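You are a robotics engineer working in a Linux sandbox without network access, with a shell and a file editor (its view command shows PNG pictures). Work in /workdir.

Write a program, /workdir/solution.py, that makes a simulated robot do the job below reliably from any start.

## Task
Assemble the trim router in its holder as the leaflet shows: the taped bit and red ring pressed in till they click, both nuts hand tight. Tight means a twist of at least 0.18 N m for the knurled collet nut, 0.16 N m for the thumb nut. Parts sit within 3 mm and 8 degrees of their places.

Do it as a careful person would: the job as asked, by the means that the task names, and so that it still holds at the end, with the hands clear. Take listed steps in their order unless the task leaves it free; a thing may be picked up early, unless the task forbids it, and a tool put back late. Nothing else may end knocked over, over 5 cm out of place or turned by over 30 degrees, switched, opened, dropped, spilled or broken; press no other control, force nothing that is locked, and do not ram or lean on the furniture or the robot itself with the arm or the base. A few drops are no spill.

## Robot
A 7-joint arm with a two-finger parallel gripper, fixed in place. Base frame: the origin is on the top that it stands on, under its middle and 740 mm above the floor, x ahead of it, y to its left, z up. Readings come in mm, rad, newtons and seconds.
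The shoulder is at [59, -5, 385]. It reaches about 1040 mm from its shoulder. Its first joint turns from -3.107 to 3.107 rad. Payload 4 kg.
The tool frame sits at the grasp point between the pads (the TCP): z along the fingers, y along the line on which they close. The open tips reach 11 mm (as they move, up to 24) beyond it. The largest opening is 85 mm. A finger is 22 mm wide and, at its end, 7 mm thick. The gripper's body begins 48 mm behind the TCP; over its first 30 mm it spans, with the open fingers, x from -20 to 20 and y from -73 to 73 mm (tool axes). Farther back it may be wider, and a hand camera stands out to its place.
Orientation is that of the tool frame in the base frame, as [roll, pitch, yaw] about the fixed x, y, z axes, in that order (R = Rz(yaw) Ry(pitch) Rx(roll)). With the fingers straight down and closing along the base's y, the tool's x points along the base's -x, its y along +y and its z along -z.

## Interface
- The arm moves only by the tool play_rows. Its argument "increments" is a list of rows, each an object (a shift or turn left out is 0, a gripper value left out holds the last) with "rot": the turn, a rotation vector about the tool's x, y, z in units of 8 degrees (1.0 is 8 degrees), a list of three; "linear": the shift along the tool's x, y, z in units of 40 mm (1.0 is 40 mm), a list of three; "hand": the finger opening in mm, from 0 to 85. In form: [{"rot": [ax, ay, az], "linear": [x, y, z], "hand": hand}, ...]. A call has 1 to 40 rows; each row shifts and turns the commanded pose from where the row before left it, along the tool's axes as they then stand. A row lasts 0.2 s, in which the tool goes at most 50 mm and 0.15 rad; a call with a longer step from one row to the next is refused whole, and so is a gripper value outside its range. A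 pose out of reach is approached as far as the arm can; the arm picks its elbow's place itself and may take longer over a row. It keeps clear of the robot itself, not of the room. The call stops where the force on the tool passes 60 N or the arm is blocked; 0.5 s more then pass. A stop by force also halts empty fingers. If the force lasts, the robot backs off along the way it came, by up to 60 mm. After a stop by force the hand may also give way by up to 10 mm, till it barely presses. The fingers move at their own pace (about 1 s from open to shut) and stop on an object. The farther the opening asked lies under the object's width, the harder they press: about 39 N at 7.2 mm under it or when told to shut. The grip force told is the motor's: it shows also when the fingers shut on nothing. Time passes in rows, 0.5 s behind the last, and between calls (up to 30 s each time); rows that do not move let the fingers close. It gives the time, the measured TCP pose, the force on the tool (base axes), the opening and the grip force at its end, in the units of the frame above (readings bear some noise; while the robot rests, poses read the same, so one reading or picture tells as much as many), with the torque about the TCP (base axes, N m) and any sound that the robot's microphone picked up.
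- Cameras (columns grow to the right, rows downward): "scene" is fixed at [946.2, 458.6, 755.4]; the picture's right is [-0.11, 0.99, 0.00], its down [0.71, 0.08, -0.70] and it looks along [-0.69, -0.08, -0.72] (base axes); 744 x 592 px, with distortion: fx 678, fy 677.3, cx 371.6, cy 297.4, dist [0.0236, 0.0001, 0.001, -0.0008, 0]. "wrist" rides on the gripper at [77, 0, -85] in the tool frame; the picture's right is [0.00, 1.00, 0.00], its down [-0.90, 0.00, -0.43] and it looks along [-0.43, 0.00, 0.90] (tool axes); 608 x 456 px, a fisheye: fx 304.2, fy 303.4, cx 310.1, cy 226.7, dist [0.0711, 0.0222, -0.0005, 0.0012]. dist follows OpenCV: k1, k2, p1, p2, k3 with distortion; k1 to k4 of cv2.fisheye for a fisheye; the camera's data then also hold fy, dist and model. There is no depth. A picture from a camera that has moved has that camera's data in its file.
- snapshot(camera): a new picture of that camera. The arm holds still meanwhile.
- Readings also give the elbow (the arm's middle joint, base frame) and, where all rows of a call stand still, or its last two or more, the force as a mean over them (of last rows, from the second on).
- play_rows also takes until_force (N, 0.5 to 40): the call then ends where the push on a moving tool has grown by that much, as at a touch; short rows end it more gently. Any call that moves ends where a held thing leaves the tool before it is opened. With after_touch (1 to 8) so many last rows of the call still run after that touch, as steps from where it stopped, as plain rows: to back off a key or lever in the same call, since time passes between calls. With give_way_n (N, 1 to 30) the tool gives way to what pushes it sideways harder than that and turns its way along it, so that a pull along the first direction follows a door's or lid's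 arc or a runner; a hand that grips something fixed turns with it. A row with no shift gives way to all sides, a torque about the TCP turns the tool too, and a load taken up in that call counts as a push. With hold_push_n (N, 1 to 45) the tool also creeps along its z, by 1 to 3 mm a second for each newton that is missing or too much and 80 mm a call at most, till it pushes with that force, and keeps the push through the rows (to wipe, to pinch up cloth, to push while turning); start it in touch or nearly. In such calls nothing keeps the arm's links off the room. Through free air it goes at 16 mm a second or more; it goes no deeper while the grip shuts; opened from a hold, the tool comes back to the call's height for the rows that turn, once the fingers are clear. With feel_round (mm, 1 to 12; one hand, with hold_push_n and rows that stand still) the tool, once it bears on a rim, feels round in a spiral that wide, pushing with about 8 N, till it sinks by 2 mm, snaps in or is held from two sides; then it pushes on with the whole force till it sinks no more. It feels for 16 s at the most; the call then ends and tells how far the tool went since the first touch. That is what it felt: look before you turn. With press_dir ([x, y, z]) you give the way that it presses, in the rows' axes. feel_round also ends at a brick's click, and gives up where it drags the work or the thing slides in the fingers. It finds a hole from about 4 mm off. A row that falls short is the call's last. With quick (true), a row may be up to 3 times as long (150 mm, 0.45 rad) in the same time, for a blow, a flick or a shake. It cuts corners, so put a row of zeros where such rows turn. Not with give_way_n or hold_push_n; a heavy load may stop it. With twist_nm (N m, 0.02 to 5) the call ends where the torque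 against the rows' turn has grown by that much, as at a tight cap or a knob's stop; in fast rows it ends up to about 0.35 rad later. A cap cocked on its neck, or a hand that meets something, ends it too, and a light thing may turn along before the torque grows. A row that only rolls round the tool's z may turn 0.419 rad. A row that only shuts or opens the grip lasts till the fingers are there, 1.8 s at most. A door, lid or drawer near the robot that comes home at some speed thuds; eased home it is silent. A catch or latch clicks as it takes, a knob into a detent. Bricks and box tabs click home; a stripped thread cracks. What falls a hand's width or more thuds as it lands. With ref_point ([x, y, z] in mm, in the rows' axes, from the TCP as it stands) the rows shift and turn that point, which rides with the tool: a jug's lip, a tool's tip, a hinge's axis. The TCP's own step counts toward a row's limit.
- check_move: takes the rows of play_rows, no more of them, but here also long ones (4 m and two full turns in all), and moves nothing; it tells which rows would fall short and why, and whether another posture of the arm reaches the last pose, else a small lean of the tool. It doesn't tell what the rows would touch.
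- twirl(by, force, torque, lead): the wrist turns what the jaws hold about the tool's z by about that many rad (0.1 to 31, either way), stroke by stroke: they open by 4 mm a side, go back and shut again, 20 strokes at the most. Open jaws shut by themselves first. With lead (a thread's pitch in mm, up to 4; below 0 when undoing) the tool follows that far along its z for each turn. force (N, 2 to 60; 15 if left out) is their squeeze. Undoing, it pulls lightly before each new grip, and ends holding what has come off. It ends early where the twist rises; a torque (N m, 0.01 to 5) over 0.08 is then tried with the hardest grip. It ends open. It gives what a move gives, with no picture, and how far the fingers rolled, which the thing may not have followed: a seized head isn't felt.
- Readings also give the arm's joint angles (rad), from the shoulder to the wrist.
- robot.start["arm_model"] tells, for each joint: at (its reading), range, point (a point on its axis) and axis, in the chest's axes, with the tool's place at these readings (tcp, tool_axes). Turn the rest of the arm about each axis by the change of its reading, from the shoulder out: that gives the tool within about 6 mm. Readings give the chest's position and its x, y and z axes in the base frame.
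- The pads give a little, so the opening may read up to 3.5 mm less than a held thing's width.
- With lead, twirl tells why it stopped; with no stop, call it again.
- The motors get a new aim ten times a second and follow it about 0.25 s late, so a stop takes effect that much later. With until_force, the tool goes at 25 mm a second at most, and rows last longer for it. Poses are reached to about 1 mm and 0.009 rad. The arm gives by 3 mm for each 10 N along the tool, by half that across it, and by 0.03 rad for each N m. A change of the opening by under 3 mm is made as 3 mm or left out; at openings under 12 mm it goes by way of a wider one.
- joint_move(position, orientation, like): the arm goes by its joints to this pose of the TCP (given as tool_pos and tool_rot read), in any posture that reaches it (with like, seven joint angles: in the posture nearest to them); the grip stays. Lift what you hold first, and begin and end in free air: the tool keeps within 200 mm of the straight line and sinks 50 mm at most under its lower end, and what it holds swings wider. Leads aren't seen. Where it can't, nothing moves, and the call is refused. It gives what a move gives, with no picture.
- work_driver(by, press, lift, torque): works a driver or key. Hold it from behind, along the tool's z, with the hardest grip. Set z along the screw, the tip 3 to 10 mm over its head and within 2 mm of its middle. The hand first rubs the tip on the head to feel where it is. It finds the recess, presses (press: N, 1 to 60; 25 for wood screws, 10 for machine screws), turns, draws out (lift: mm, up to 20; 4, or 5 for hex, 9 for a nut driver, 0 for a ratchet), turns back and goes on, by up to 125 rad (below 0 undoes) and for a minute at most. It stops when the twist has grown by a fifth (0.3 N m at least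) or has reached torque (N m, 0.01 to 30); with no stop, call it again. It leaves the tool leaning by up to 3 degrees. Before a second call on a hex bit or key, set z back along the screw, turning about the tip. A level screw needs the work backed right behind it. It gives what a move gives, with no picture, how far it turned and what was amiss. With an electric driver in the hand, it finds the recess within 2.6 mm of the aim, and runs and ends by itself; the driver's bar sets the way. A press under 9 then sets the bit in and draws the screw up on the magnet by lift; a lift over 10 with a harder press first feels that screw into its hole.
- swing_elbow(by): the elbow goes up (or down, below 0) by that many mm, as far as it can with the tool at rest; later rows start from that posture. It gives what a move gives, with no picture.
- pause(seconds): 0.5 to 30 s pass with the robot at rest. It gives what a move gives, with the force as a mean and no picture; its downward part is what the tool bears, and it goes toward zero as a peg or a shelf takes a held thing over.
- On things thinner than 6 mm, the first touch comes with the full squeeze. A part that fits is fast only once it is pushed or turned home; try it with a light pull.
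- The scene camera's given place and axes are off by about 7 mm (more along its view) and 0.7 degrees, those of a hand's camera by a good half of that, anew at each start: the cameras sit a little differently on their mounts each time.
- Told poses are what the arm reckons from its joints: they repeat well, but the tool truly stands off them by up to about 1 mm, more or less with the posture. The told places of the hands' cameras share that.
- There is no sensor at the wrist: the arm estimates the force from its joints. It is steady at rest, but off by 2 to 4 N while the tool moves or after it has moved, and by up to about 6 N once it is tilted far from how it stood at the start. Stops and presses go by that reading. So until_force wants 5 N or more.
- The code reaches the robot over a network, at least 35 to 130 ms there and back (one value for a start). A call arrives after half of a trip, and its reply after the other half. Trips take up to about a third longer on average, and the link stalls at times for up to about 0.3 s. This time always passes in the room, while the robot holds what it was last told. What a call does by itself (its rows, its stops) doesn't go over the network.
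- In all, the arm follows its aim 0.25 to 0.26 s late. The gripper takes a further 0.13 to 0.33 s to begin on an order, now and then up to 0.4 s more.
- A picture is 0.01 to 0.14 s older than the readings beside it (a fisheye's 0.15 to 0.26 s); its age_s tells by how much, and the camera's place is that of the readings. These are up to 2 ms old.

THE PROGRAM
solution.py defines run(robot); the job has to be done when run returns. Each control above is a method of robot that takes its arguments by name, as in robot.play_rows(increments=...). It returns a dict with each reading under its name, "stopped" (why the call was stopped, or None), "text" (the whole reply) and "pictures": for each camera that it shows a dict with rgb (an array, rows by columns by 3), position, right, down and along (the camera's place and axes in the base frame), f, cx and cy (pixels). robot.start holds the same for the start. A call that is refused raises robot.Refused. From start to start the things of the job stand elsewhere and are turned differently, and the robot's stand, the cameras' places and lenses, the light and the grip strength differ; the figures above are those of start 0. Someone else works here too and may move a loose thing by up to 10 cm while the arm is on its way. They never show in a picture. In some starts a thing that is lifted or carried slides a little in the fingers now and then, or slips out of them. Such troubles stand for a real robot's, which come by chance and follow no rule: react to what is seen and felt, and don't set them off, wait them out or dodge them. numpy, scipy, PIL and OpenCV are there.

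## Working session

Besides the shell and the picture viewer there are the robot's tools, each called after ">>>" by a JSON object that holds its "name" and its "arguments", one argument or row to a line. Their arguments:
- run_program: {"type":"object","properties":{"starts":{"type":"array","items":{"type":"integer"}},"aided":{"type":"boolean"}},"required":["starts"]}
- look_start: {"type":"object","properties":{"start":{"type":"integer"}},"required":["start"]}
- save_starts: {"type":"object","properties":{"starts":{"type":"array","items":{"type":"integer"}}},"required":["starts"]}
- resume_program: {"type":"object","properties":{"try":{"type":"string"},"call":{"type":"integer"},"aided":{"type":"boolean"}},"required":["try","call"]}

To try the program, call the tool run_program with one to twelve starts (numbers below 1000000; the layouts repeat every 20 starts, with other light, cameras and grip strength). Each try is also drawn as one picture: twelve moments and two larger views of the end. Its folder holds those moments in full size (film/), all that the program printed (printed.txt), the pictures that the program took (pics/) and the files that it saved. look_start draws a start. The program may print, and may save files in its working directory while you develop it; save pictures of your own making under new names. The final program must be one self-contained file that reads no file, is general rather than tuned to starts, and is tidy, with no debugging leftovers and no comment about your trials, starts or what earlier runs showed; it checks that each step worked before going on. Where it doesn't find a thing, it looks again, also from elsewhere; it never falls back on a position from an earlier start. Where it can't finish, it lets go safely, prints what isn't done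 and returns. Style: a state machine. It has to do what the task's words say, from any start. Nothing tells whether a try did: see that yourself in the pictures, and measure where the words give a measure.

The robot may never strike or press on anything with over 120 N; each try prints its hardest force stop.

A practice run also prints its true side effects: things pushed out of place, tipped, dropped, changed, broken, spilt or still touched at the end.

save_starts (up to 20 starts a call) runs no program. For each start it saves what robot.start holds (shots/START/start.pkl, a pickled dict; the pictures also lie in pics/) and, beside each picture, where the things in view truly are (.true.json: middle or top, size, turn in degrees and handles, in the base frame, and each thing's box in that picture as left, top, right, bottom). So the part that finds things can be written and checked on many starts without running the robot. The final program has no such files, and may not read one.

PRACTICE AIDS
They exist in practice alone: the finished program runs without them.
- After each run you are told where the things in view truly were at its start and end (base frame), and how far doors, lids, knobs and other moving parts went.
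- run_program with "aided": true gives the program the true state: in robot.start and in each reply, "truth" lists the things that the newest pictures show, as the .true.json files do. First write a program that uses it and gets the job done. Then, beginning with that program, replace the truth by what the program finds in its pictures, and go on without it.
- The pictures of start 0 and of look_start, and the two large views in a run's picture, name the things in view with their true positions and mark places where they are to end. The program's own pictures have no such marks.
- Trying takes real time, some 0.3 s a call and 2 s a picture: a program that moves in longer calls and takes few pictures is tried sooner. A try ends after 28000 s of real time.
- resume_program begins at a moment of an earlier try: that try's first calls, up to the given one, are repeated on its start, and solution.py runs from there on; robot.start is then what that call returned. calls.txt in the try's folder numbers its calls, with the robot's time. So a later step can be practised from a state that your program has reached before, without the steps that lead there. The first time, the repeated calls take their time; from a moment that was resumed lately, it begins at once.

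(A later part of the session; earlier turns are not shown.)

```bash
cd /workdir; cat src/e_bench.py
```

```text
# ------------------------------------------------------------------------ bench

class Bench:
    """What stands where, as the cameras have shown it. `fitted` names what the router holds."""

    def __init__(self, arm):
        self.arm = arm
        self.things = {"stand": Body(STAND, np.eye(4))}
        self.fitted = ["motor"]
        self.spots, self.last_seen = [], {}

    def but(self, *names):
        return [body for name, body in self.things.items() if name not in names]

    @property
    def axis(self):
        return self.things["motor"].pose[:3, 3]

    @property
    def top(self):
        return max(self.things[name].top for name in self.fitted)

    def view(self, point, distance, offset, through=(), facing=None):
        """A picture of a point from `distance` mm behind it, with the TCP `offset` mm aside.

        The things named in `through` and those at the point may stand in the line of sight.
        """
        arm, azimuth, options = self.arm, bearing(point), []
        screens = [body for body in self.but(*through) if body.distance(point) > 5]
        outward = np.array([np.sin(azimuth), -np.cos(azimuth), 0])
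        for lean, roll, farther in itertools.product((0, 15, -15, 30, -30, 42), range(-150, 151, 15),
                                                     (0, 40, 90, 150)):
            pose = tool_pose(point, azimuth + roll * DEGREE, outward * lean * DEGREE)
            if facing is None:
                swing = abs(roll * DEGREE - arm.joints[6]) + 0.3 * abs(roll * DEGREE)
            else:
                swing = 2 * abs(wrapped(azimuth + roll * DEGREE - facing))
            options.append((swing + abs(lean) / 8 + farther / 12,
                            pose @ frame((offset, 0, -distance - farther))))
        poses = (pose for _, pose in sorted(options, key=lambda option: option[0])
                 if reachable(pose, 0.3) and arm.hand(pose, 85).gap(self.but()) > 14
                 and in_sight(point, placed(pose, CAMERA), screens))
        for pose in itertools.islice(poses, 0, 30, 5):
            with contextlib.suppress(NoWay):
                arm.travel(pose, self.but())
                arm.set_hand(85)
                return arm.shot()
        raise NoWay("there is no place to look from")

    def looks_for_holder(self):
        """Pictures to look for the holder in: those at hand, then with the hand turned on the spot."""
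        arm = self.arm
        yield [Shot(picture) for picture in arm.robot.start["pictures"].values()]
        here = stance_of(arm.pose)
        for roll, lean in itertools.product((0, 1.2, 2.4, -1.2, -2.4), (0, 25 * DEGREE)):
            heading = here[0] + roll
            stance = np.r_[here[:3], -lean * np.sin(heading), lean * np.cos(heading), roll]
            if reachable(pose_of(stance)) and arm.gap(pose_of(stance), self.but()) > 20:
                arm.travel(pose_of(stance), self.but())
                yield [arm.shot(), Shot(arm.robot.snapshot(camera="scene")["pictures"]["scene"])]

    def place_motor(self, holder):
        self.things.update(holder=holder, motor=Body(MOTOR, holder.pose))
        self.arm.open_side = bearing(self.axis)

    def circle(self):
        """Pictures from all round the motor: six from high up, then four from close by."""
        arm, shots, sure = self.arm, [], False
        side = DEGREE * np.copysign(1, arm.joints[6])
        stations = [(roll, 110, 300) for roll in (140, 85, 30, -30, -85, -140)]
        stations += [(-100, -76, 215), (-30, 25, 205), (40, -76, 215), (110, 25, 205)]
        for roll, offset, height in stations:
            heading = bearing(self.axis) + side * roll
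            at = self.axis + offset * np.array([np.cos(heading), np.sin(heading), 0]) + height * Z
            pose = tool_pose(at, bearing(at) + side * roll)
            if arm.gap(pose, self.but()) > 15 and (sure or offset > 100):
                arm.travel(pose, self.but())
                shots.append(arm.shot())
                if not sure and (sure := find_holder(shots[-1:])):
                    self.place_motor(sure)
        if not sure:
            raise Setback("the motor is not where it seemed to be")
        return shots

    def survey(self):
        """Finds the motor, sets the hand camera right by it, and finds all the rest."""
        holder = next(filter(None, map(find_holder, self.looks_for_holder())), None)
        if holder is None:
            raise Setback("the motor is not to be seen")
        self.place_motor(holder)
        shots = self.circle()
        self.place_motor(find_holder(shots))
        holder, motor = self.things["holder"], self.things["motor"]
        mount = calibrate(shots, holder, motor)
        if min(holder.match, motor.match) < 0.45:
            raise Setback("the pictures of the motor don't agree")
        self.arm.mount = mount
        ribs = [fit(Body(RIB, motor.pose @ turned(Z, i * np.pi / 2)), shots, (1, 1, 0, 0, 0, 0),
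                    [Body(Shape(*MOTOR.solids[:3]), motor.pose)]) for i in range(4)]
        quarters = np.argmax([rib.match for rib in ribs])
        self.things["motor"] = fit(Body(MOTOR, motor.pose @ turned(Z, quarters * np.pi / 2)), shots,
                                   (1, 1, 0, 0, 0, 0.03))
        if leaflet := find_leaflet(shots, self.axis):
            self.things["leaflet"] = leaflet
        for name, (shape, level) in LOOSE.items():
            attitude = raised(shape.attitudes[0], level)
            if body := detect(shape, attitude, shots, self.axis, 500, self.but(name)):
                self.things[name] = body
        for name in LOOSE:
            if name not in self.things and not self.look_for(name, self.axis) and name != "block":
                raise Impasse(f"the {name} is not to be seen")
        self.add_rest(shots)
        self.mark_out()

    def add_rest(self, shots):
        """Finds the rest, which lies lengthwise under the sole plate."""
        plate = self.things["sole plate"]
        if plate.pose[2, 3] > 10:
            self.things["rest"] = max(
                (fit(Body(REST, plate.pose @ frame((shift, 0, -16))), shots[:6], (3, 1, 0, 0, 0, 0),
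                     self.but("rest")) for shift in range(-36, 37, 6)), key=lambda rest: rest.match)

    def mark_out(self):
        """Takes the table to be no larger than what stands on it, with a wall right behind."""
        standing = self.but("stand", "wall", "leaflet")
        hull = cv2.convexHull(np.vstack([body.skin[:, :2] for body in standing]).astype(np.float32))
        grid = self.axis[:2] + np.array(list(itertools.product(range(-500, 500, 25), repeat=2)))
        self.spots = [np.r_[spot, 0] for spot in grid if cv2.pointPolygonTest(hull, spot, True) > 20]
        if leaflet := self.things.get("leaflet"):
            sides = [self.things["holder"].pose @ turned(Z, i * np.pi / 2) for i in range(4)]
            axes = max(sides, key=lambda side: side[:3, 1] @ leaflet.pose[:3, 1])
            back = max(placed(inverse(axes), body.skin)[:, 1].max() for body in [leaflet, *standing])
            self.things["wall"] = Body(WALL, axes @ frame(back * Y))

    def lose(self, name, place):
        self.things.pop(name, None)
        self.last_seen[name] = place

    def examine(self, name):
        """Looks at a thing from three sides to learn how it lies. False if it isn't there."""
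        shape, place, shots = self.things[name].shape, self.things[name].middle, []
        for roll, offset in ((-1.3, 10), (0, -65), (1.3, 10)):
            with contextlib.suppress(NoWay):
                shots.append(self.view(place, 65 + shape.radius, offset, [name], bearing(place) + roll))
        self.lose(name, place)
        if len(shots) > 1 and (body := settle(shape, shots, place, self.but())):
            self.things[name] = body
        return name in self.things

    def look_for(self, name, place):
        """Finds a loose thing anew from high up: round this place first, then all over the bench."""
        self.lose(name, place)
        around = [self.axis + placed(turned(Z, bearing(self.axis) + i * np.pi / 3), 230 * X)
                  for i in range(6)]
        tried = []
        for centre in [place * (1, 1, 0), *sorted(around, key=lambda other: norm(other - place))]:
            try:
                shots = [self.view(centre, 250, offset, self.things, bearing(centre) + roll)
                         for roll, offset in ((-1.4, 20), (0, -60), (1.4, 20))]
            except NoWay:
                continue
            new = (body for body in traces(LOOSE[name][0], shots, centre, 280, self.but())
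                   if norm((body.middle - self.axis)[:2]) < 450
                   and all(norm(body.middle - other) > 30 for other in tried))
            for body in itertools.islice(new, 3):
                tried.append(body.middle)
                self.things[name] = body
                if self.examine(name):
                    return True
        self.lose(name, place)
        return False

    def keep_track(self, shot, but):
        """Finds the loose things again that this picture misses in their places; True if any."""
        missed = []
        for name in (LOOSE.keys() & self.things.keys()) - {*self.fitted, but}:
            body, others = self.things[name], self.but(name)
            coat = Body(body.shape.coat, body.pose)
            if (shot.pixel_size(body.middle) < 1.1 and shot.shows(coat.skin[::5], others).mean() > 0.8
                    and paint_share(body, [shot], others) < 0.15):
                missed.append(name)
        for name in missed:
            self.look_for(name, self.things[name].middle)
        return bool(missed)

    def follow_turn(self, name, shots):
        """Measures a piece of the router again, which may have been turned about the motor's axis."""
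        body, pivot = self.things[name], frame(self.axis)
        best = max((fit(Body(body.shape, pivot @ turned(Z, yaw) @ inverse(pivot) @ body.pose), shots,
                        (1, 1, 0, 0, 0, 0.03), self.but(name))
                    for yaw in np.arange(-7.5, 8, 2.5) * DEGREE), key=lambda body: body.match)
        if best.match > 0.3:
            change = best.pose @ inverse(body.pose)
            for other in [name] if name == "motor" else self.fitted[self.fitted.index("base"):]:
                self.things[other].pose = change @ self.things[other].pose

    def measure(self, part):
        """A close picture of a loose part, which is found in it; None if it isn't there."""
        body = self.things[part.name]
        shot = self.view(placed(body.pose, part.pinch), 100 if part.shape is BASE else 85, -65,
                         [part.name])
        others = self.but(part.name)
        attitude = frame(-body.pose[:3, 3] * (1, 1, 0)) @ body.pose
        there = search(part.shape, [body.pose], shot, 6, resting_spread(part, body), others)
        near = detect(part.shape, attitude, [shot], body.middle, part.shape.radius + 45, others)
        if near is None and there.match < 0.55:
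            return None
        body = near if near and near.match > there.match else there
        if part.shape is COLLAR:
            body = turned_to_slit(body, [shot])
        self.things[part.name] = fit(body, [shot], resting_spread(part, body), others)
        return shot


def in_sight(point, eye, bodies):
    sight = np.linspace(point, eye, 40)[4:]
    return all(body.distance(sight).min() > 5 for body in bodies)


def resting_spread(part, body):
    """How a part that rests on something may differ from its estimate."""
    return 4, 4, 0.4, 0, 0, 0.1 * bool(part.sides or not upright(body))
```

```bash
cd /workdir; cat src/f_job.py
```

```text
# ---------------------------------------------------------------- state machine

SETBACKS_PER_STEP = 12
STATES_PER_STEP = 90
TWIST_MARGIN = 0.16
PRESS_LIMIT = 52.0


class State(enum.Enum):
    SURVEY = "survey"
    FIND = "find"
    SHOVE = "shove"
    PICK = "pick"
    SET_DOWN = "set_down"
    CARRY = "carry"
    SEAT = "seat"
    INSPECT = "inspect"
    PRESS = "press"
    TIGHTEN = "tighten"
    RECOVER = "recover"
    FINISH = "finish"


class Job:
    """The state machine. Each state is a method that returns the next state.

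    The part in hand is `disturbed` once it may no longer lie as it was laid out, `engaged` once it has clicked or been turned onto its thread, so that it
    must not be pulled at, and `fastened` once it has been pressed home or is tight.
    """

    def __init__(self, robot):
        self.robot, self.arm = robot, Arm(robot)
        self.bench = Bench(self.arm)
        self.todo = list(STEPS)
        self.plan = self.close_up = None
        self.disturbed = self.engaged = self.fastened = False
        self.setbacks = self.moves = 0

    @property
    def part(self):
        return self.todo[0]

    @property
    def body(self):
        return self.bench.things[self.part.name]

    @property
    def mate(self):
        return self.bench.things[self.part.mate]

    def run(self):
        state = State.SURVEY
        while state is not None:
            try:
                self.moves += 1
                state = getattr(self, state.value)()
            except (Setback, self.robot.Refused) as trouble:
                print(f"{self.part.name}, {state.value}: {trouble}")
                self.setbacks += getattr(trouble, "weight", 1)
                state = State.RECOVER
            if state and (self.setbacks > SETBACKS_PER_STEP or self.moves > STATES_PER_STEP):
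                state = State.FINISH

    def tool_for(self, height):
        """The tool's pose that holds the part this high above the plan's goal."""
        return raised(self.plan.goal, height) @ inverse(self.arm.load.pose)

    def height(self):
        return self.arm.held().middle[2] - placed(self.plan.goal, self.part.shape.middle)[2]

    def let_go(self, pose):
        """Opens the fingers, leaving the part at this pose, and lifts them off it."""
        self.bench.things[self.part.name] = Body(self.part.shape, pose)
        self.arm.load = None
        self.arm.set_hand(self.plan.opening)
        if self.arm.hand(raised(self.arm.pose, 30)).gap([self.body]) < 0:
            self.arm.go(self.arm.aim @ frame(-55 * Z), 25)
        self.arm.rise(max(self.body.top, self.bench.top * self.plan.final) + 15)

    def check_grip(self):
        """Looks at the part in the fingers and takes note if it has slid."""
        arm = self.arm
        shot, expected = arm.shot(), arm.held()
        held = max((fit(Body(expected.shape, raised(expected.pose, -drop)), [shot],
                        (0.5, 0.3, 1.5, 0, 0.05, 0), axes=arm.pose) for drop in (0, 2.5, 5, 8)),
                   key=lambda body: body.match)
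        self.slid = (held, expected)
        swing = norm(turn_of(inverse(expected.pose) @ held.pose))
        if held.match < 0.4 or swing > 6 * DEGREE:
            raise Setback("it has shifted in the fingers")
        if abs(drop := expected.middle[2] - held.middle[2]) > 1.5:
            arm.load.pose = inverse(arm.pose) @ raised(expected.pose, -drop)

    def hover(self):
        """Brings the hand over the part and looks once more; the tool pose to go down to."""
        arm, plan, body = self.arm, self.plan, self.body
        others, spread = self.bench.but(self.part.name), resting_spread(self.part, body)
        tool = body.pose @ plan.approach
        above = raised(tool, body.top + 22 - arm.hand(tool, plan.opening).bottom)
        if arm.hand(above, 85).gap(others) < 5:
            arm.set_hand(max(plan.opening, 30))
        arm.travel(above, self.bench.but())
        shots = [self.close_up, arm.shot()]
        again = fit(body, shots[1:], spread, others)
        if again.match < 0.3 or norm(again.middle - body.middle) > 2.5:
            raise Setback("it has moved")
        body.pose = fit(body, shots, spread, others).pose
        arm.set_hand(plan.opening)
        arm.go(raised(body.pose @ plan.approach, above[2, 3] - tool[2, 3] - 17))
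        return body.pose @ plan.approach

    def reach_down(self, tool):
        arm = self.arm
        if arm.feel(raised(tool, 3)) or arm.feel(tool):
            if arm.pose[2, 3] - tool[2, 3] > 2.5:
                raise Setback("the fingers met something on the way down")
            arm.go(raised(arm.pose, 0.8))

    def over_part(self, tips, width, roll):
        """Brings the tool over the part on the router; the pose with its tips at this height."""
        arm, bench = self.arm, self.bench
        at = np.r_[self.body.middle[:2], tips + tip_reach(width)]
        tool = tool_pose(at, bearing(at) + roll)
        arm.travel(raised(tool, max(bench.top, self.body.top) + 22 - tips), bench.but())
        arm.set_hand(width)
        arm.go(raised(tool, self.body.top + 4 - tips))
        return tool

    # The states

    def survey(self):
        self.arm.set_hand(85)
        self.bench.survey()
        return State.FIND

    def find(self):
        """Measures where the part is and plans its next move."""
        part, bench = self.part, self.bench
        if self.disturbed and part.name in bench.things:
            bench.examine(part.name)
        self.disturbed = True
        if part.name not in bench.things and not bench.look_for(part.name, bench.last_seen[part.name]):
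            raise Impasse("it is not to be seen")
        self.close_up = bench.measure(part)
        if self.close_up is None:
            bench.lose(part.name, self.body.middle)
            raise Setback("it was not in its place")
        if bench.keep_track(self.close_up, part.name):
            raise Setback("things round it were moved")
        if self.engaged and norm((self.body.pose - self.plan.goal)[:3, 3]) < 9:
            return State.INSPECT
        self.plan = plan_move(part, self.body, self.mate, bench.but(part.name), bench.spots)
        return State.SHOVE if self.plan.grasp is None else State.PICK

    def shove(self):
        arm, tool = self.arm, self.hover()
        self.reach_down(tool)
        start = arm.pose
        arm.feel(frame((self.plan.goal - self.body.pose)[:3, 3] * (1, 1, 0)) @ start, force=9)
        shift = (arm.pose - start)[:3, 3] * (1, 1, 0)
        back = frame(-4 * shift / max(norm(shift), 1))
        arm.go(back @ arm.pose)
        self.let_go(back @ frame(shift) @ self.body.pose)
        return State.FIND

    def pick(self):
        arm, part, tool = self.arm, self.part, self.hover()
        self.reach_down(tool)
        arm.set_hand(part.width - 9)
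        if not arm.grips(part.width):
            raise Setback("the fingers missed it")
        local = inverse(arm.pose) @ tool @ inverse(self.plan.grasp)
        local[1, 3] -= placed(local @ self.plan.grasp, Z * tip_reach(part.width))[1]
        arm.load, arm.clicks = Body(part.shape, local), 0
        self.engaged = self.fastened = False
        self.bench.lose(part.name, self.body.middle)
        arm.go(raised(arm.pose, 35), 20)
        return State.CARRY if self.plan.final else State.SET_DOWN

    def set_down(self):
        arm = self.arm
        arm.travel(self.tool_for(25), self.bench.but())
        arm.go(self.tool_for(14))
        arm.feel(self.tool_for(-4), step=2)
        self.let_go(self.plan.goal)
        return State.FIND

    def carry(self):
        arm, bench = self.arm, self.bench
        self.check_grip()
        above = self.tool_for(bench.top + 20 - self.plan.goal[2, 3])
        arm.skim(above, bench.but())
        arm.travel(above, bench.but())
        self.check_grip()
        arm.go(self.tool_for(self.part.entry + 8))
        self.check_grip()
        return State.SEAT

    def seat(self):
        """Lowers the part into its mate, feeling round in a spiral if it stands on the rim."""
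        arm, part, plan = self.arm, self.part, self.plan
        goal, pivot = plan.goal, frame(self.bench.axis)
        for i in range(16):
            aside = 0.6 * np.sqrt(i) * np.array([np.cos(2.4 * i), np.sin(2.4 * i), 0])
            swing = bool(part.sides) * (0, 1.5, -1.5)[i % 3] * DEGREE
            plan.goal = frame(aside) @ pivot @ turned(Z, swing) @ inverse(pivot) @ goal
            arm.go(self.tool_for(max(self.height(), part.entry - 3) + 3 if i else part.entry + 4))
            arm.feel(self.tool_for(part.inside - 4.5), step=2)
            if self.height() < part.inside:
                self.let_go(goal)
                return State.INSPECT
        raise Setback("it does not go in")

    def inspect(self):
        """Measures how the part sits on the router and decides what it still needs."""
        part, bench = self.part, self.bench
        router = [*bench.fitted, part.name]
        point = np.r_[self.body.middle[:2], max(bench.top, self.body.top)]
        facing = yaw_of(bench.things["motor"].pose) - np.pi / 2 + 0.4 * (self.setbacks % 3)
        shots = [bench.view(point, 45, 20, router, facing), bench.view(point, 50, -50, router)]
        for name in {part.mate, *(step.mate for step in self.todo[1:2])} - {part.name}:
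            bench.follow_turn(name, shots)
        seat = min(seats(part, self.mate),
                   key=lambda pose: norm(turn_of(inverse(pose) @ self.body.pose)))
        spread = (1, 1, 2, 0.03, 0.03, 0.03 * bool(part.sides))
        body = bench.things[part.name] = max(
            (fit(Body(part.shape, raised(seat, height)), shots, spread, bench.but(part.name))
             for height in np.arange(0, part.entry + 3, 2.5)), key=lambda body: body.match)
        miss = body.middle - placed(seat, part.shape.middle)
        askew = norm(turn_of(inverse(seat) @ body.pose))
        self.report = (miss, askew, body.match)
        if body.match < 0.35 or norm(miss[:2]) > 2.4 or askew > 6 * DEGREE or miss[2] > part.inside:
            raise Setback("it does not sit in its place")
        if not self.fastened and (part.twist or part.press is not None):
            return State.TIGHTEN if part.twist else State.PRESS
        if miss[2] > 2:
            self.fastened = False
            raise Setback("it is not home")
        bench.fitted.append(self.todo.pop(0).name)
        self.disturbed = self.engaged = self.fastened = False
        self.setbacks = self.moves = 0
        return State.FIND if self.todo else State.FINISH

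    def press(self):
        """Presses the part with the finger tips till it clicks."""
        arm, part = self.arm, self.part
        tool = self.over_part(self.body.top, part.press, 0)
        arm.feel(raised(tool, -part.inside - 4), step=2)
        touch = arm.aim
        for _ in range(22):
            if arm.clicks or arm.force[2] > PRESS_LIMIT:
                break
            arm.push(2.2)
        self.engaged = bool(arm.clicks)
        self.fastened = self.engaged or arm.force[2] > PRESS_LIMIT
        arm.go(raised(touch, 5), 8)
        arm.rise(max(self.bench.top, self.body.top) + 15)
        return State.INSPECT

    def tighten(self):
        """Screws the nut down. It is tight once a fresh, centred grip meets the twist at once."""
        arm, part = self.arm, self.part
        tips = placed(self.body.pose, part.pinch)[2] - part.bite
        tool, rolled, stopped = self.over_part(tips, part.width + 14, 1.0), 0.0, None
        self.engaged = True
        while rolled < 55 and not stopped:
            if arm.feel(tool_pose(tool[:3, 3] - Z * rolled / (2 * np.pi), yaw_of(arm.pose))):
                break
            stopped = arm.note(self.robot.twirl(by=12, force=15, torque=part.twist + TWIST_MARGIN,
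                                                lead=1.0))
            rolled += arm.reply["fingers rolled"]
        self.fastened = "torque" in (stopped or "") and rolled < 0.7
        arm.rise(max(self.bench.top, self.body.top) + 15)
        return State.INSPECT

    def recover(self):
        """After a setback: gets the hand free, with what it still holds bound for the table."""
        arm, part, bench = self.arm, self.part, self.bench
        if not bench.spots:
            return State.SURVEY
        at_router = norm((arm.pose[:3, 3] - bench.axis)[:2]) < 60
        if arm.load and arm.grips(part.width):
            arm.rise(bench.top + 15 if at_router else 25)
            rest = self.plan.start if self.plan.final else self.plan.goal
            back = replace(self.plan, grasp=inverse(arm.load.pose), goal=rest, final=False)
            self.plan = plan_set_down(part, Body(part.shape, rest), back, None, bench.but(),
                                      bench.spots) or back
            return State.SET_DOWN
        lost, arm.load = arm.load and arm.held(), None
        if arm.reply["finger_force"] > 3 or arm.width < part.width:
            arm.set_hand(self.plan.opening if self.plan else arm.width)
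        arm.rise(bench.top + 15 if at_router else arm.hand().bottom + 40)
        if lost and self.plan.final and norm((lost.pose - self.plan.goal)[:2, 3]) < 5:
            bench.things[part.name] = Body(part.shape, self.plan.goal)
            return State.INSPECT
        if lost:
            bench.lose(part.name, lost.middle)
        return State.FIND

    def finish(self):
        """Puts down what the hand may still hold, lifts it clear and tells how far the job got."""
        arm = self.arm
        with contextlib.suppress(Setback, self.robot.Refused):
            if arm.load and arm.grips(self.part.width):
                arm.feel(raised(arm.pose, -arm.held().bottom - 3))
                arm.set_hand(arm.width + 12)
            arm.load = None
            arm.rise(arm.hand().bottom + 50)
        if self.todo:
            print("Not done:", ", ".join(part.name for part in self.todo))
        else:
            print("The router is assembled.")
        return None


def run(robot):
    Job(robot).run()
```

```bash
cd /workdir/dev; ls; cat mk.sh; cat w1.py; cat inj.py; cat ed.py; cat sm.sh; cat lg.sh; cat devlib.py; cat load.py; cat p1.py; ls ../runs | tail -20
```

```text
T8.pkl
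bitpics.pkl
c1.py
cam.py
cv8.pkl
d1.py
d2.py
devlib.py
dr.py
e1.py
e2.py
e3.py
e4.py
e5.py
ed.py
f1.py
f2.py
f3.py
f4.py
f5.py
f6.py
f7.py
f8.py
f9.py
g1.py
h1.py
inj.py
lg.sh
load.py
m1.py
m2.py
m3.py
m4.py
m5.py
meas.py
mk.sh
o0.txt
o1.txt
p1.py
p2.py
par.sh
prep.py
q1.py
q2.py
q3.py
q4.py
q5.py
q6.py
q7.py
q8.py
q9.py
sm.sh
t1.py
t2.py
v.pkl
v1.py
v2.py
v3.py
w1.py
wb.pkl
x1.py
x2.py
x3.py
x4.py
x5.py
xlib.py
#!/bin/bash
# mk.sh files... [CK=run:n]
cd /workdir/dev; cat ../src/[a-y]_*.py devlib.py "$@" > ../solution.py
if [ -n "$CK" ]; then echo "null=None; true=True; false=False; CKN=${CK#*:}; CK=$(cat ../runs/${CK%:*}/ck_${CK#*:}.json)" >> ../solution.py; fi
python -m py_compile ../solution.py
NAMES = {'collet': 'brass collet', 'collet nut': 'knurled collet nut', 'bit': 'taped groove bit', 'collar': 'depth collar', 'base': 'trimmer base', 'sole plate': 'sole plate', 'ring': 'insert ring', 'fence': 'edge fence', 'thumb nut': 'thumb nut', 'motor': 'trimmer motor', 'block': 'shank block', 'rest': 'ribbed rest', 'leaflet': 'leaflet'}
SHAPES = dict([('block', BLOCK), ('rest', REST), ('leaflet', LEAFLET), ('wall', WALL), ('stand', STAND), ('motor', MOTOR), ('holder', HOLDER)] + [(p.name, p.shape) for p in STEPS])
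def tr(name):
    t = LOG['truth'].get(NAMES[name]); return t and f"T[{t['centre']} y{t['yaw']:.0f} t{t['tilt']}]"
def print(*a): log('!!', *a); PRINTED.append(' '.join(map(str, a)))
PRINTED = []
class DevJob(Job):
    def dump(s):
        import json
        b = s.bench; p = s.plan
        d = {'mount': s.arm.mount.tolist(), 'fitted': list(b.fitted), 'b': {k: x.pose.tolist() for k, x in b.things.items()}, 'load': s.arm.load and s.arm.load.pose.tolist(),
             'spots': [x.tolist() for x in b.spots], 'last': {k: x.tolist() for k, x in b.last_seen.items()}, 'fastened': bool(s.fastened), 'engaged': bool(s.engaged), 'disturbed': s.disturbed, 'p': p and [p.start.tolist(), p.approach.tolist(), None if p.grasp is None else p.grasp.tolist(), float(p.opening), float(p.room), p.goal.tolist(), p.final]}
        return d
    def restore(s, d):
        b = s.bench; s.arm.mount = np.array(d['mount']); b.fitted = d['fitted']; s.todo = list(STEPS[len(b.fitted) - 1:]); s.fastened = d['fastened']; s.engaged = d.get('engaged', False); s.disturbed = d.get('disturbed', False); s.arm.open_side = bearing(np.array(d['b']['motor'])[:3, 3])
        b.things = {k: Body(SHAPES[k], np.array(p)) for k, p in d['b'].items()}; b.spots = [np.array(x) for x in d['spots']]
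        b.last_seen = {k: np.array(x) for k, x in d.get('last', {}).items()}
        if d['load']: s.arm.load = Body(s.part.shape, np.array(d['load']))
        if d['p']: s.plan = Plan(*[np.array(x) if isinstance(x, list) else x for x in d['p']])
    def check_grip(s, *a, **k):
        before = s.arm.load.pose.copy(); n = len(LOG['shots'])
        try: return super().check_grip(*a, **k)
        finally: s.log_grip(before, n)
    def log_grip(s, before, n):
        LOG['shots'][n].update(load=before, part=s.part.name, mount=s.arm.mount, after=s.arm.load.pose.copy())
        held, expected = s.slid; t = LOG['truth'].get(NAMES[s.part.name]); R = s.arm.pose[:3, :3]
        if norm(held.middle - expected.middle) > 1.5 or held.match < 0.45 or (t and norm(np.array(t['centre']) - expected.middle) > 2): log(f"= grip {n} shift", (held.middle - expected.middle) @ R, f"pitch {np.degrees(turn_of(held.pose @ inverse(expected.pose)) @ R[:, 1]):.1f} m {held.match:.2f}", *(['true', ((np.array(t['centre']) - expected.middle) @ R).round(1), 't', t['tilt'], round(np.degrees(tilt_of(expected.pose)))] if t else []))
def _wrap(state):
    def call(s):
        import json
        name = s.part.name if s.todo else ''; LOG['tag'] = f"{name} {state.value}"
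        d = s.dump(); d['state'] = state.value; json.dump(d, open(f'ck_{s.robot.n}.json', 'w'))
        log(f"> {LOG['tag']} @{s.robot.n}"); n0 = s.robot.n
        try: out = getattr(Job, state.value)(s)
        except Setback:
            if state is State.INSPECT: log([np.round(x, 2) for x in getattr(s, 'report', ())])
            log(tr(name)); raise
        if state is State.SURVEY: log('missing', set(SHAPES) - set(s.bench.things))
        if state is State.FIND and s.plan:
            b = s.bench.things[name]; t = LOG['truth'].get(NAMES[name]); e = norm(b.middle - t['centre']) if t else 0; tl = np.degrees(tilt_of(b.pose)); log(f"m{b.match:.2f}" + f" t{tl:.0f}/{t and t['tilt']}" * int(bool(t) and (abs(tl - t['tilt']) > 4 or (tl > 4 and name != 'bit'))) + f" z{b.bottom:.0f}" * int(b.bottom > 18) + f" ERR{e:.0f}" * int(e > 2) + f" r{s.plan.room:.0f}" * int(s.plan.room < 8) + f" l{180 - np.degrees(tilt_of(b.pose @ s.plan.approach)):.0f}" * (not s.plan.final))
        if state is State.INSPECT: log(f"({norm(s.report[0][:2]):.1f},z{s.report[0][2]:.1f},a{np.degrees(s.report[1]):.0f},m{s.report[2]:.2f})")
        if state is State.SEAT and s.robot.n - n0 > 6: log('CALLS', s.robot.n - n0)
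        return out
    return call
for _s in State: setattr(DevJob, _s.value, _wrap(_s))
def run(robot):
    import traceback
    j = DevJob(Spy(robot))
    try:
        if 'CK' in globals():
            j.restore(CK); j.robot.n = CKN; first = State(CK['state'] if CK['state'] not in ('pick', 'shove') else 'find')
            j.survey = lambda: first
        j.run()
    except Exception: log(traceback.format_exc()); PRINTED.append('CRASH')
    finally: save_shots(); _print(PRINTED[-1])

# ---- injected drops (development only)
_rng = np.random.default_rng()
_carry = DevJob.carry; _spy_get = Spy.__getattr__; INJ = {'k': None, 'done': set()}
def _inj_carry(s):
    name = s.part.name
    if name not in INJ['done'] and _rng.random() < P_DROP.get(name, 0.3): INJ['k'] = int(_rng.integers(1, 34))
    INJ['done'].add(name)
    try: return _carry(s)
    finally: INJ['k'] = None
DevJob.carry = _inj_carry
def _inj_get(s, name):
    call = _spy_get(s, name)
    def wrapped_call(**kw):
        rows = kw.get('increments', ())
        if INJ['k'] is None or len(rows) < 5: return call(**kw)
        if INJ['k'] >= len(rows) - 1: INJ['k'] -= len(rows) - 1; return call(**kw)
        k, INJ['k'] = INJ['k'], None
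        rows = [dict(r) for r in rows[:k + 2]] + [{}, {}]; rows[k - 1]['hand'] = min(85, s.last['gripper_width'] + 12)
        o = dict(call(increments=rows)); o['stopped'] = f"INJ z{o['tool_pos'][2]:.0f}"; return o
    return wrapped_call if name == 'play_rows' else call
Spy.__getattr__ = _inj_get
P_DROP = {'base': 0.5, 'sole plate': 0.4}
def sub(f,a,b):
    f='/workdir/'+f; s=open(f).read(); assert s.count(a)==1,(f,a,s.count(a)); open(f,'w').write(s.replace(a,b))
def cut(f,a,b,new):
    f='/workdir/'+f; s=open(f).read(); i=s.index(a); j=s.index(b,i+1) if b else len(s); open(f,'w').write(s[:i]+new+s[j:])
#!/bin/bash
cd /workdir; for d in $(ls -d runs/$1*/); do echo "## $d"; python - $d <<'P'
import sys,re
out='';last=None
for l in open(sys.argv[1]+'log.txt'):
    l=l.strip()
    if l.startswith('#'): continue
    if m:=re.match(r'> (.*) (\w+) @(\d+)',l):
        if m[1]!=last: out+=f" |{m[1].upper()}@{m[3]}"; last=m[1]
        if m[2] in('recover','set_down','shove'): out+=f" {m[2]}@{m[3]}"
    else: out+=' '+re.sub(r'\s+',' ',l).replace('; the commanded pose is now the measured one','').replace('missing set()','').replace('[ ','[').replace(', ',',')
print(out[:int(__import__('os').environ.get('W',2200))])
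P
done
#!/bin/bash
cd /workdir; d=${1:+$(ls -d runs/$1*/ | head -1)}; d=${d:-$(ls -d runs/*/ | tail -1)}
sed "s/stopped in row \([0-9]*\): the force on the tool changed.*/TOUCH\1/; s/play_ //; s/'//g; s/until_force/uf/; s/, /,/g" ${d}log.txt | sed "s/ M=\[[^]]*\]//; s/ q3567=[^ ]*//; s/ t=[0-9]*//" | grep -v "${V:-snap [0-9]}" | cut -c1-${W:-230}


# ---- development only
import pickle as _pickle, time as _time
np.set_printoptions(precision=2, suppress=True, linewidth=220)
LOG = {'shots': [], 'truth': {}, 'tag': ''}
def show(p): return f"{p[:3,3]} yaw {np.degrees(yaw_of(p)):.2f} tilt {np.degrees(tilt_of(p)):.2f}"
_LOGF = open('log.txt', 'w')
_print = print
def log(*a): _print(*a, file=_LOGF); _LOGF.flush()
class Spy:
    """logs every call"""
    def __init__(s, robot):
        s._r = robot; s.start = robot.start; s.Refused = robot.Refused; s.n = 0; s.last = robot.start
        s._truth(robot.start)
        for c, p in (robot.start.get('pictures') or {}).items(): s._keep(c, p, robot.start)
    def _truth(s, o):
        for t in o.get('truth') or []: LOG['truth'][t['name']] = t
    def _keep(s, cam, p, o):
        LOG['shots'].append(dict(p, cam=cam, n=s.n, tag=LOG['tag'], tool_pos=s.last['tool_pos'], tool_rot=s.last['tool_rot'], w=s.last['gripper_width'], truth=o.get('truth')))
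    def __getattr__(s, name):
        def call(**kw):
            o = getattr(s._r, name)(**kw); s.n += 1; s._truth(o)
            if name == 'snapshot':
                s._keep(kw['camera'], o['pictures'][kw['camera']], o)
                log(f"  #{s.n} snap {len(LOG['shots'])-1} {LOG['tag']}"); return o
            if name == 'check_move':
                log(f"  #{s.n} check {o['text']}"); return o
            s.last = o
            k = {a: b for a, b in kw.items() if a != 'increments'}
            if 'increments' in kw:
                k['n'] = len(kw['increments'])
                if 'hand' in kw['increments'][0]: k['hand'] = round(kw['increments'][0]['hand'], 1)
            known = ('text','pictures','truth','time','tool_pos','tool_rot','ft_force','moment','gripper_width','finger_force','joint angles','stopped','elbow','chest position','chest axes','mean force',"joints allow a turn about the tool's z of")
            extra = {a: b for a, b in o.items() if a not in known and not a.startswith('stopped in row')}
            q = o['joint angles']
            log(f"  #{s.n} {name[:5]} {k} t={o['time']:.0f} p={o['tool_pos']} F={o['ft_force']} M={o['moment']} w={o['gripper_width']}/{o['finger_force']} q3567={q[2]:.1f},{q[4]:.1f},{q[5]:.1f},{q[6]:.1f} {(o['stopped'] or '')[:110]} {extra or ''}")
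            return o
        return call
def save_shots():
    out = []
    for p in LOG['shots']:
        p = dict(p); p['rgb'] = cv2.imencode('.png', p['rgb'])[1]; out.append(p)
    _pickle.dump(out, open('shots.pkl', 'wb'))
import sys,pickle,time,json,glob,os
for f in sorted(glob.glob('/workdir/src/[a-y]_*.py')): exec(compile(open(f).read(),f,'exec'))
from PIL import Image, ImageDraw
np.set_printoptions(precision=2,suppress=True,linewidth=200)
def sheet(ims,cols,name,labels=None):
    w,h=ims[0].size; rows=(len(ims)+cols-1)//cols
    S=Image.new('RGB',(w*cols,h*rows))
    for i,im in enumerate(ims):
        S.paste(im,((i%cols)*w,(i//cols)*h))
        if labels: ImageDraw.Draw(S).text(((i%cols)*w+3,(i//cols)*h+3),str(labels[i]),fill=(255,255,0))
    S.save('/workdir/pics/'+name)
def overlay(shot,bodies,others=(),size=400,half=None,centre=None,dots=True):
    c=bodies[0].middle if centre is None else centre; half=half or bodies[0].shape.radius*1.3
    uv=shot.project(c); h=half/shot.pixel_size(c)
    rgb=(255*(shot.picture['rgb']/255.)**.8).astype(np.uint8)
    im=Image.fromarray(rgb).transform((size,size),Image.EXTENT,(uv[0]-h+.5,uv[1]-h+.5,uv[0]+h+.5,uv[1]+h+.5),Image.BICUBIC); d=ImageDraw.Draw(im)
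    for b in bodies if dots else []:
        o=Outline(shot,b,[x for x in list(bodies)+list(others) if x is not b]); o.snap(1.5)
        for u,a in zip((o.trace()[0]-uv+h)*size/(2*h),o.agreement()): d.rectangle([u[0]-.6,u[1]-.6,u[0]+.6,u[1]+.6],fill=(0,255,0) if a>.4 else (255,0,255))
    return im
def show(p): return f"{p[:3,3]} yaw {np.degrees(yaw_of(p)):.2f} tilt {np.degrees(tilt_of(p)):.2f}"
def shots_of(run):
    S=pickle.load(open(glob.glob(f'/workdir/runs/{run}*/shots.pkl')[0],'rb'))
    for p in S: p['rgb']=cv2.imdecode(p['rgb'],1)
    return S
def toolpose(p): return frame(p['tool_pos'],Rotation.from_euler('xyz',p['tool_rot']).as_rotvec())
def mkshot(p,mount=np.eye(4)):
    return Shot(p,mount,Body(hand_shape(round(p['w'])),toolpose(p))) if p['cam']=='wrist' else Shot(p)
def ck(run,n):
    d=json.load(open(glob.glob(f'/workdir/runs/{run}*/ck_{n}.json')[0]))
    shapes = dict([('block', BLOCK), ('rest', REST), ('leaflet', LEAFLET), ('wall', WALL), ('stand', STAND), ('motor', MOTOR), ('holder', HOLDER)] + [(p.name, p.shape) for p in STEPS])
    return np.array(d['mount']),{k:Body(shapes[k],np.array(p)) for k,p in d['b'].items()}
SHAPES = dict([('block', BLOCK), ('rest', REST), ('leaflet', LEAFLET), ('wall', WALL), ('stand', STAND), ('motor', MOTOR), ('holder', HOLDER)] + [(p.name, p.shape) for p in STEPS])
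PART={p.name:p for p in STEPS}
def state(run,n):
    f=max((f for f in glob.glob(f'/workdir/runs/{run}/ck_*.json') if int(f.split('_')[-1][:-5])<=n),key=lambda f:int(f.split('_')[-1][:-5]))
    d=json.load(open(f)); d['mount']=np.array(d['mount']); d['b']={k:Body(SHAPES[k],np.array(p)) for k,p in d['b'].items()}; d['spots']=[np.array(x) for x in d['spots']]
    if d['p']: d['p']=Plan(*[None]*(7-len(d['p'])),*[np.array(x) if isinstance(x,list) else x for x in d['p']])
    return d
def at_call(run,n):
    return [p for p in shots_of(run+'/../'+run) if p['n']<=n][-1]
def shots_of(run):
    S=pickle.load(open(glob.glob(f'/workdir/runs/{run}*/shots.pkl')[0] if '/' not in run else f'/workdir/runs/{run}/shots.pkl','rb'))
    for p in S: p['rgb']=cv2.imdecode(p['rgb'],1)
    return S
def whole(shot,bodies=()):
    im=Image.fromarray((255*(shot.picture['rgb']/255.)**.8).astype(np.uint8)); d=ImageDraw.Draw(im)
    for b in bodies:
        for u in Outline(shot,b,[]).trace()[0]: d.point(tuple(u),fill=(0,255,0))
    return im
exec(open('load.py').read())
NAMES = {'collet': 'brass collet', 'collet nut': 'knurled collet nut', 'bit': 'taped groove bit', 'collar': 'depth collar', 'base': 'trimmer base', 'sole plate': 'sole plate', 'ring': 'insert ring', 'fence': 'edge fence', 'thumb nut': 'thumb nut', 'motor': 'trimmer motor', 'block': 'shank block', 'rest': 'ribbed rest', 'leaflet': 'leaflet'}
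def lying(at, heading): return frame((at[0], at[1], 6.1), Z * heading) @ turned(Y, 84.3 * DEGREE) @ frame(-Z * 23)
D=pickle.load(open('D.pkl','rb'))
P={p.name:p for p in STEPS}
for s,d in sorted(D.items()):
    T=d['T']; b={'stand':Body(STAND,np.eye(4)),'motor':Body(MOTOR,d['motor']),'holder':Body(HOLDER,d['holder']),'wall':Body(WALL,d['holder']@frame(Y*360))}
    for n,sh in [('block', BLOCK), ('rest', REST), ('leaflet', LEAFLET)] + [(p.name, p.shape) for p in STEPS]:
        t=T[n]
        if t: b[n]=Body(sh,frame((*t['centre'][:2],16 if n in('sole plate','ring') else 0),Z*np.radians(t['yaw']))@frame(Y*-99.7*(n=='leaflet')))
    shots=[mkshot(p,d['mount']) for p in d['S'][2:]]; at=b['bit'].pose[:3,3]
    sh=min(shots,key=lambda x:norm(x.project(at)-x.centre))
    b['bit']=search(BIT,[lying(at,a) for a in np.arange(24)*np.pi/12],sh,4,(3,3,0,0,0,.3))
    pts=np.vstack([x.skin[:,:2] for n,x in b.items() if n not in('stand','wall','leaflet')]).astype(np.float32); hull=cv2.convexHull(pts)
    spots=[np.array([x,y,0.]) for x in range(-900,900,25) for y in range(-900,900,25) if cv2.pointPolygonTest(hull,(x,y),True)>20]
    out=[];t0=time.time()
    for p in STEPS:
        ob=[x for n,x in b.items() if n!=p.name]
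        pl=plan_seating(p,b[p.name],b[p.mate],ob)
        if pl: out.append(f"{pl.room:.0f}")
        else:
            try: pl=plan_move(p,b[p.name],b[p.mate],ob,spots)
            except Setback: pl=None
            if pl and pl.grasp is None: out.append(f'[{p.name} SHOVE d{norm(pl.goal[:2,3]-b[p.name].pose[:2,3]):.0f}]')
            elif pl:
                tool=b[p.name].pose@pl.approach
                out.append(f"[{p.name} l{180-np.degrees(tilt_of(tool)):.0f} s{np.degrees(norm(turn_of(inverse(pl.approach)@pl.grasp))):.0f} r{pl.room:.0f} d{norm(pl.goal[:2,3]-b[p.name].pose[:2,3]):.0f}]")
            else: out.append(f'[{p.name} NONE]')
        b[p.name]=Body(p.shape,seats(p,b[p.mate])[0])
    print(s,*out,f"{time.time()-t0:.0f}s")
020_start1
020_start12
020_start14
020_start2
020_start3
020_start6
020_start9
021_start1
022_start1
023_start10
023_start16
023_start4
023_start7
023_start8
024_start10
024_start13
024_start4
024_start5
024_start7
024_start8
```

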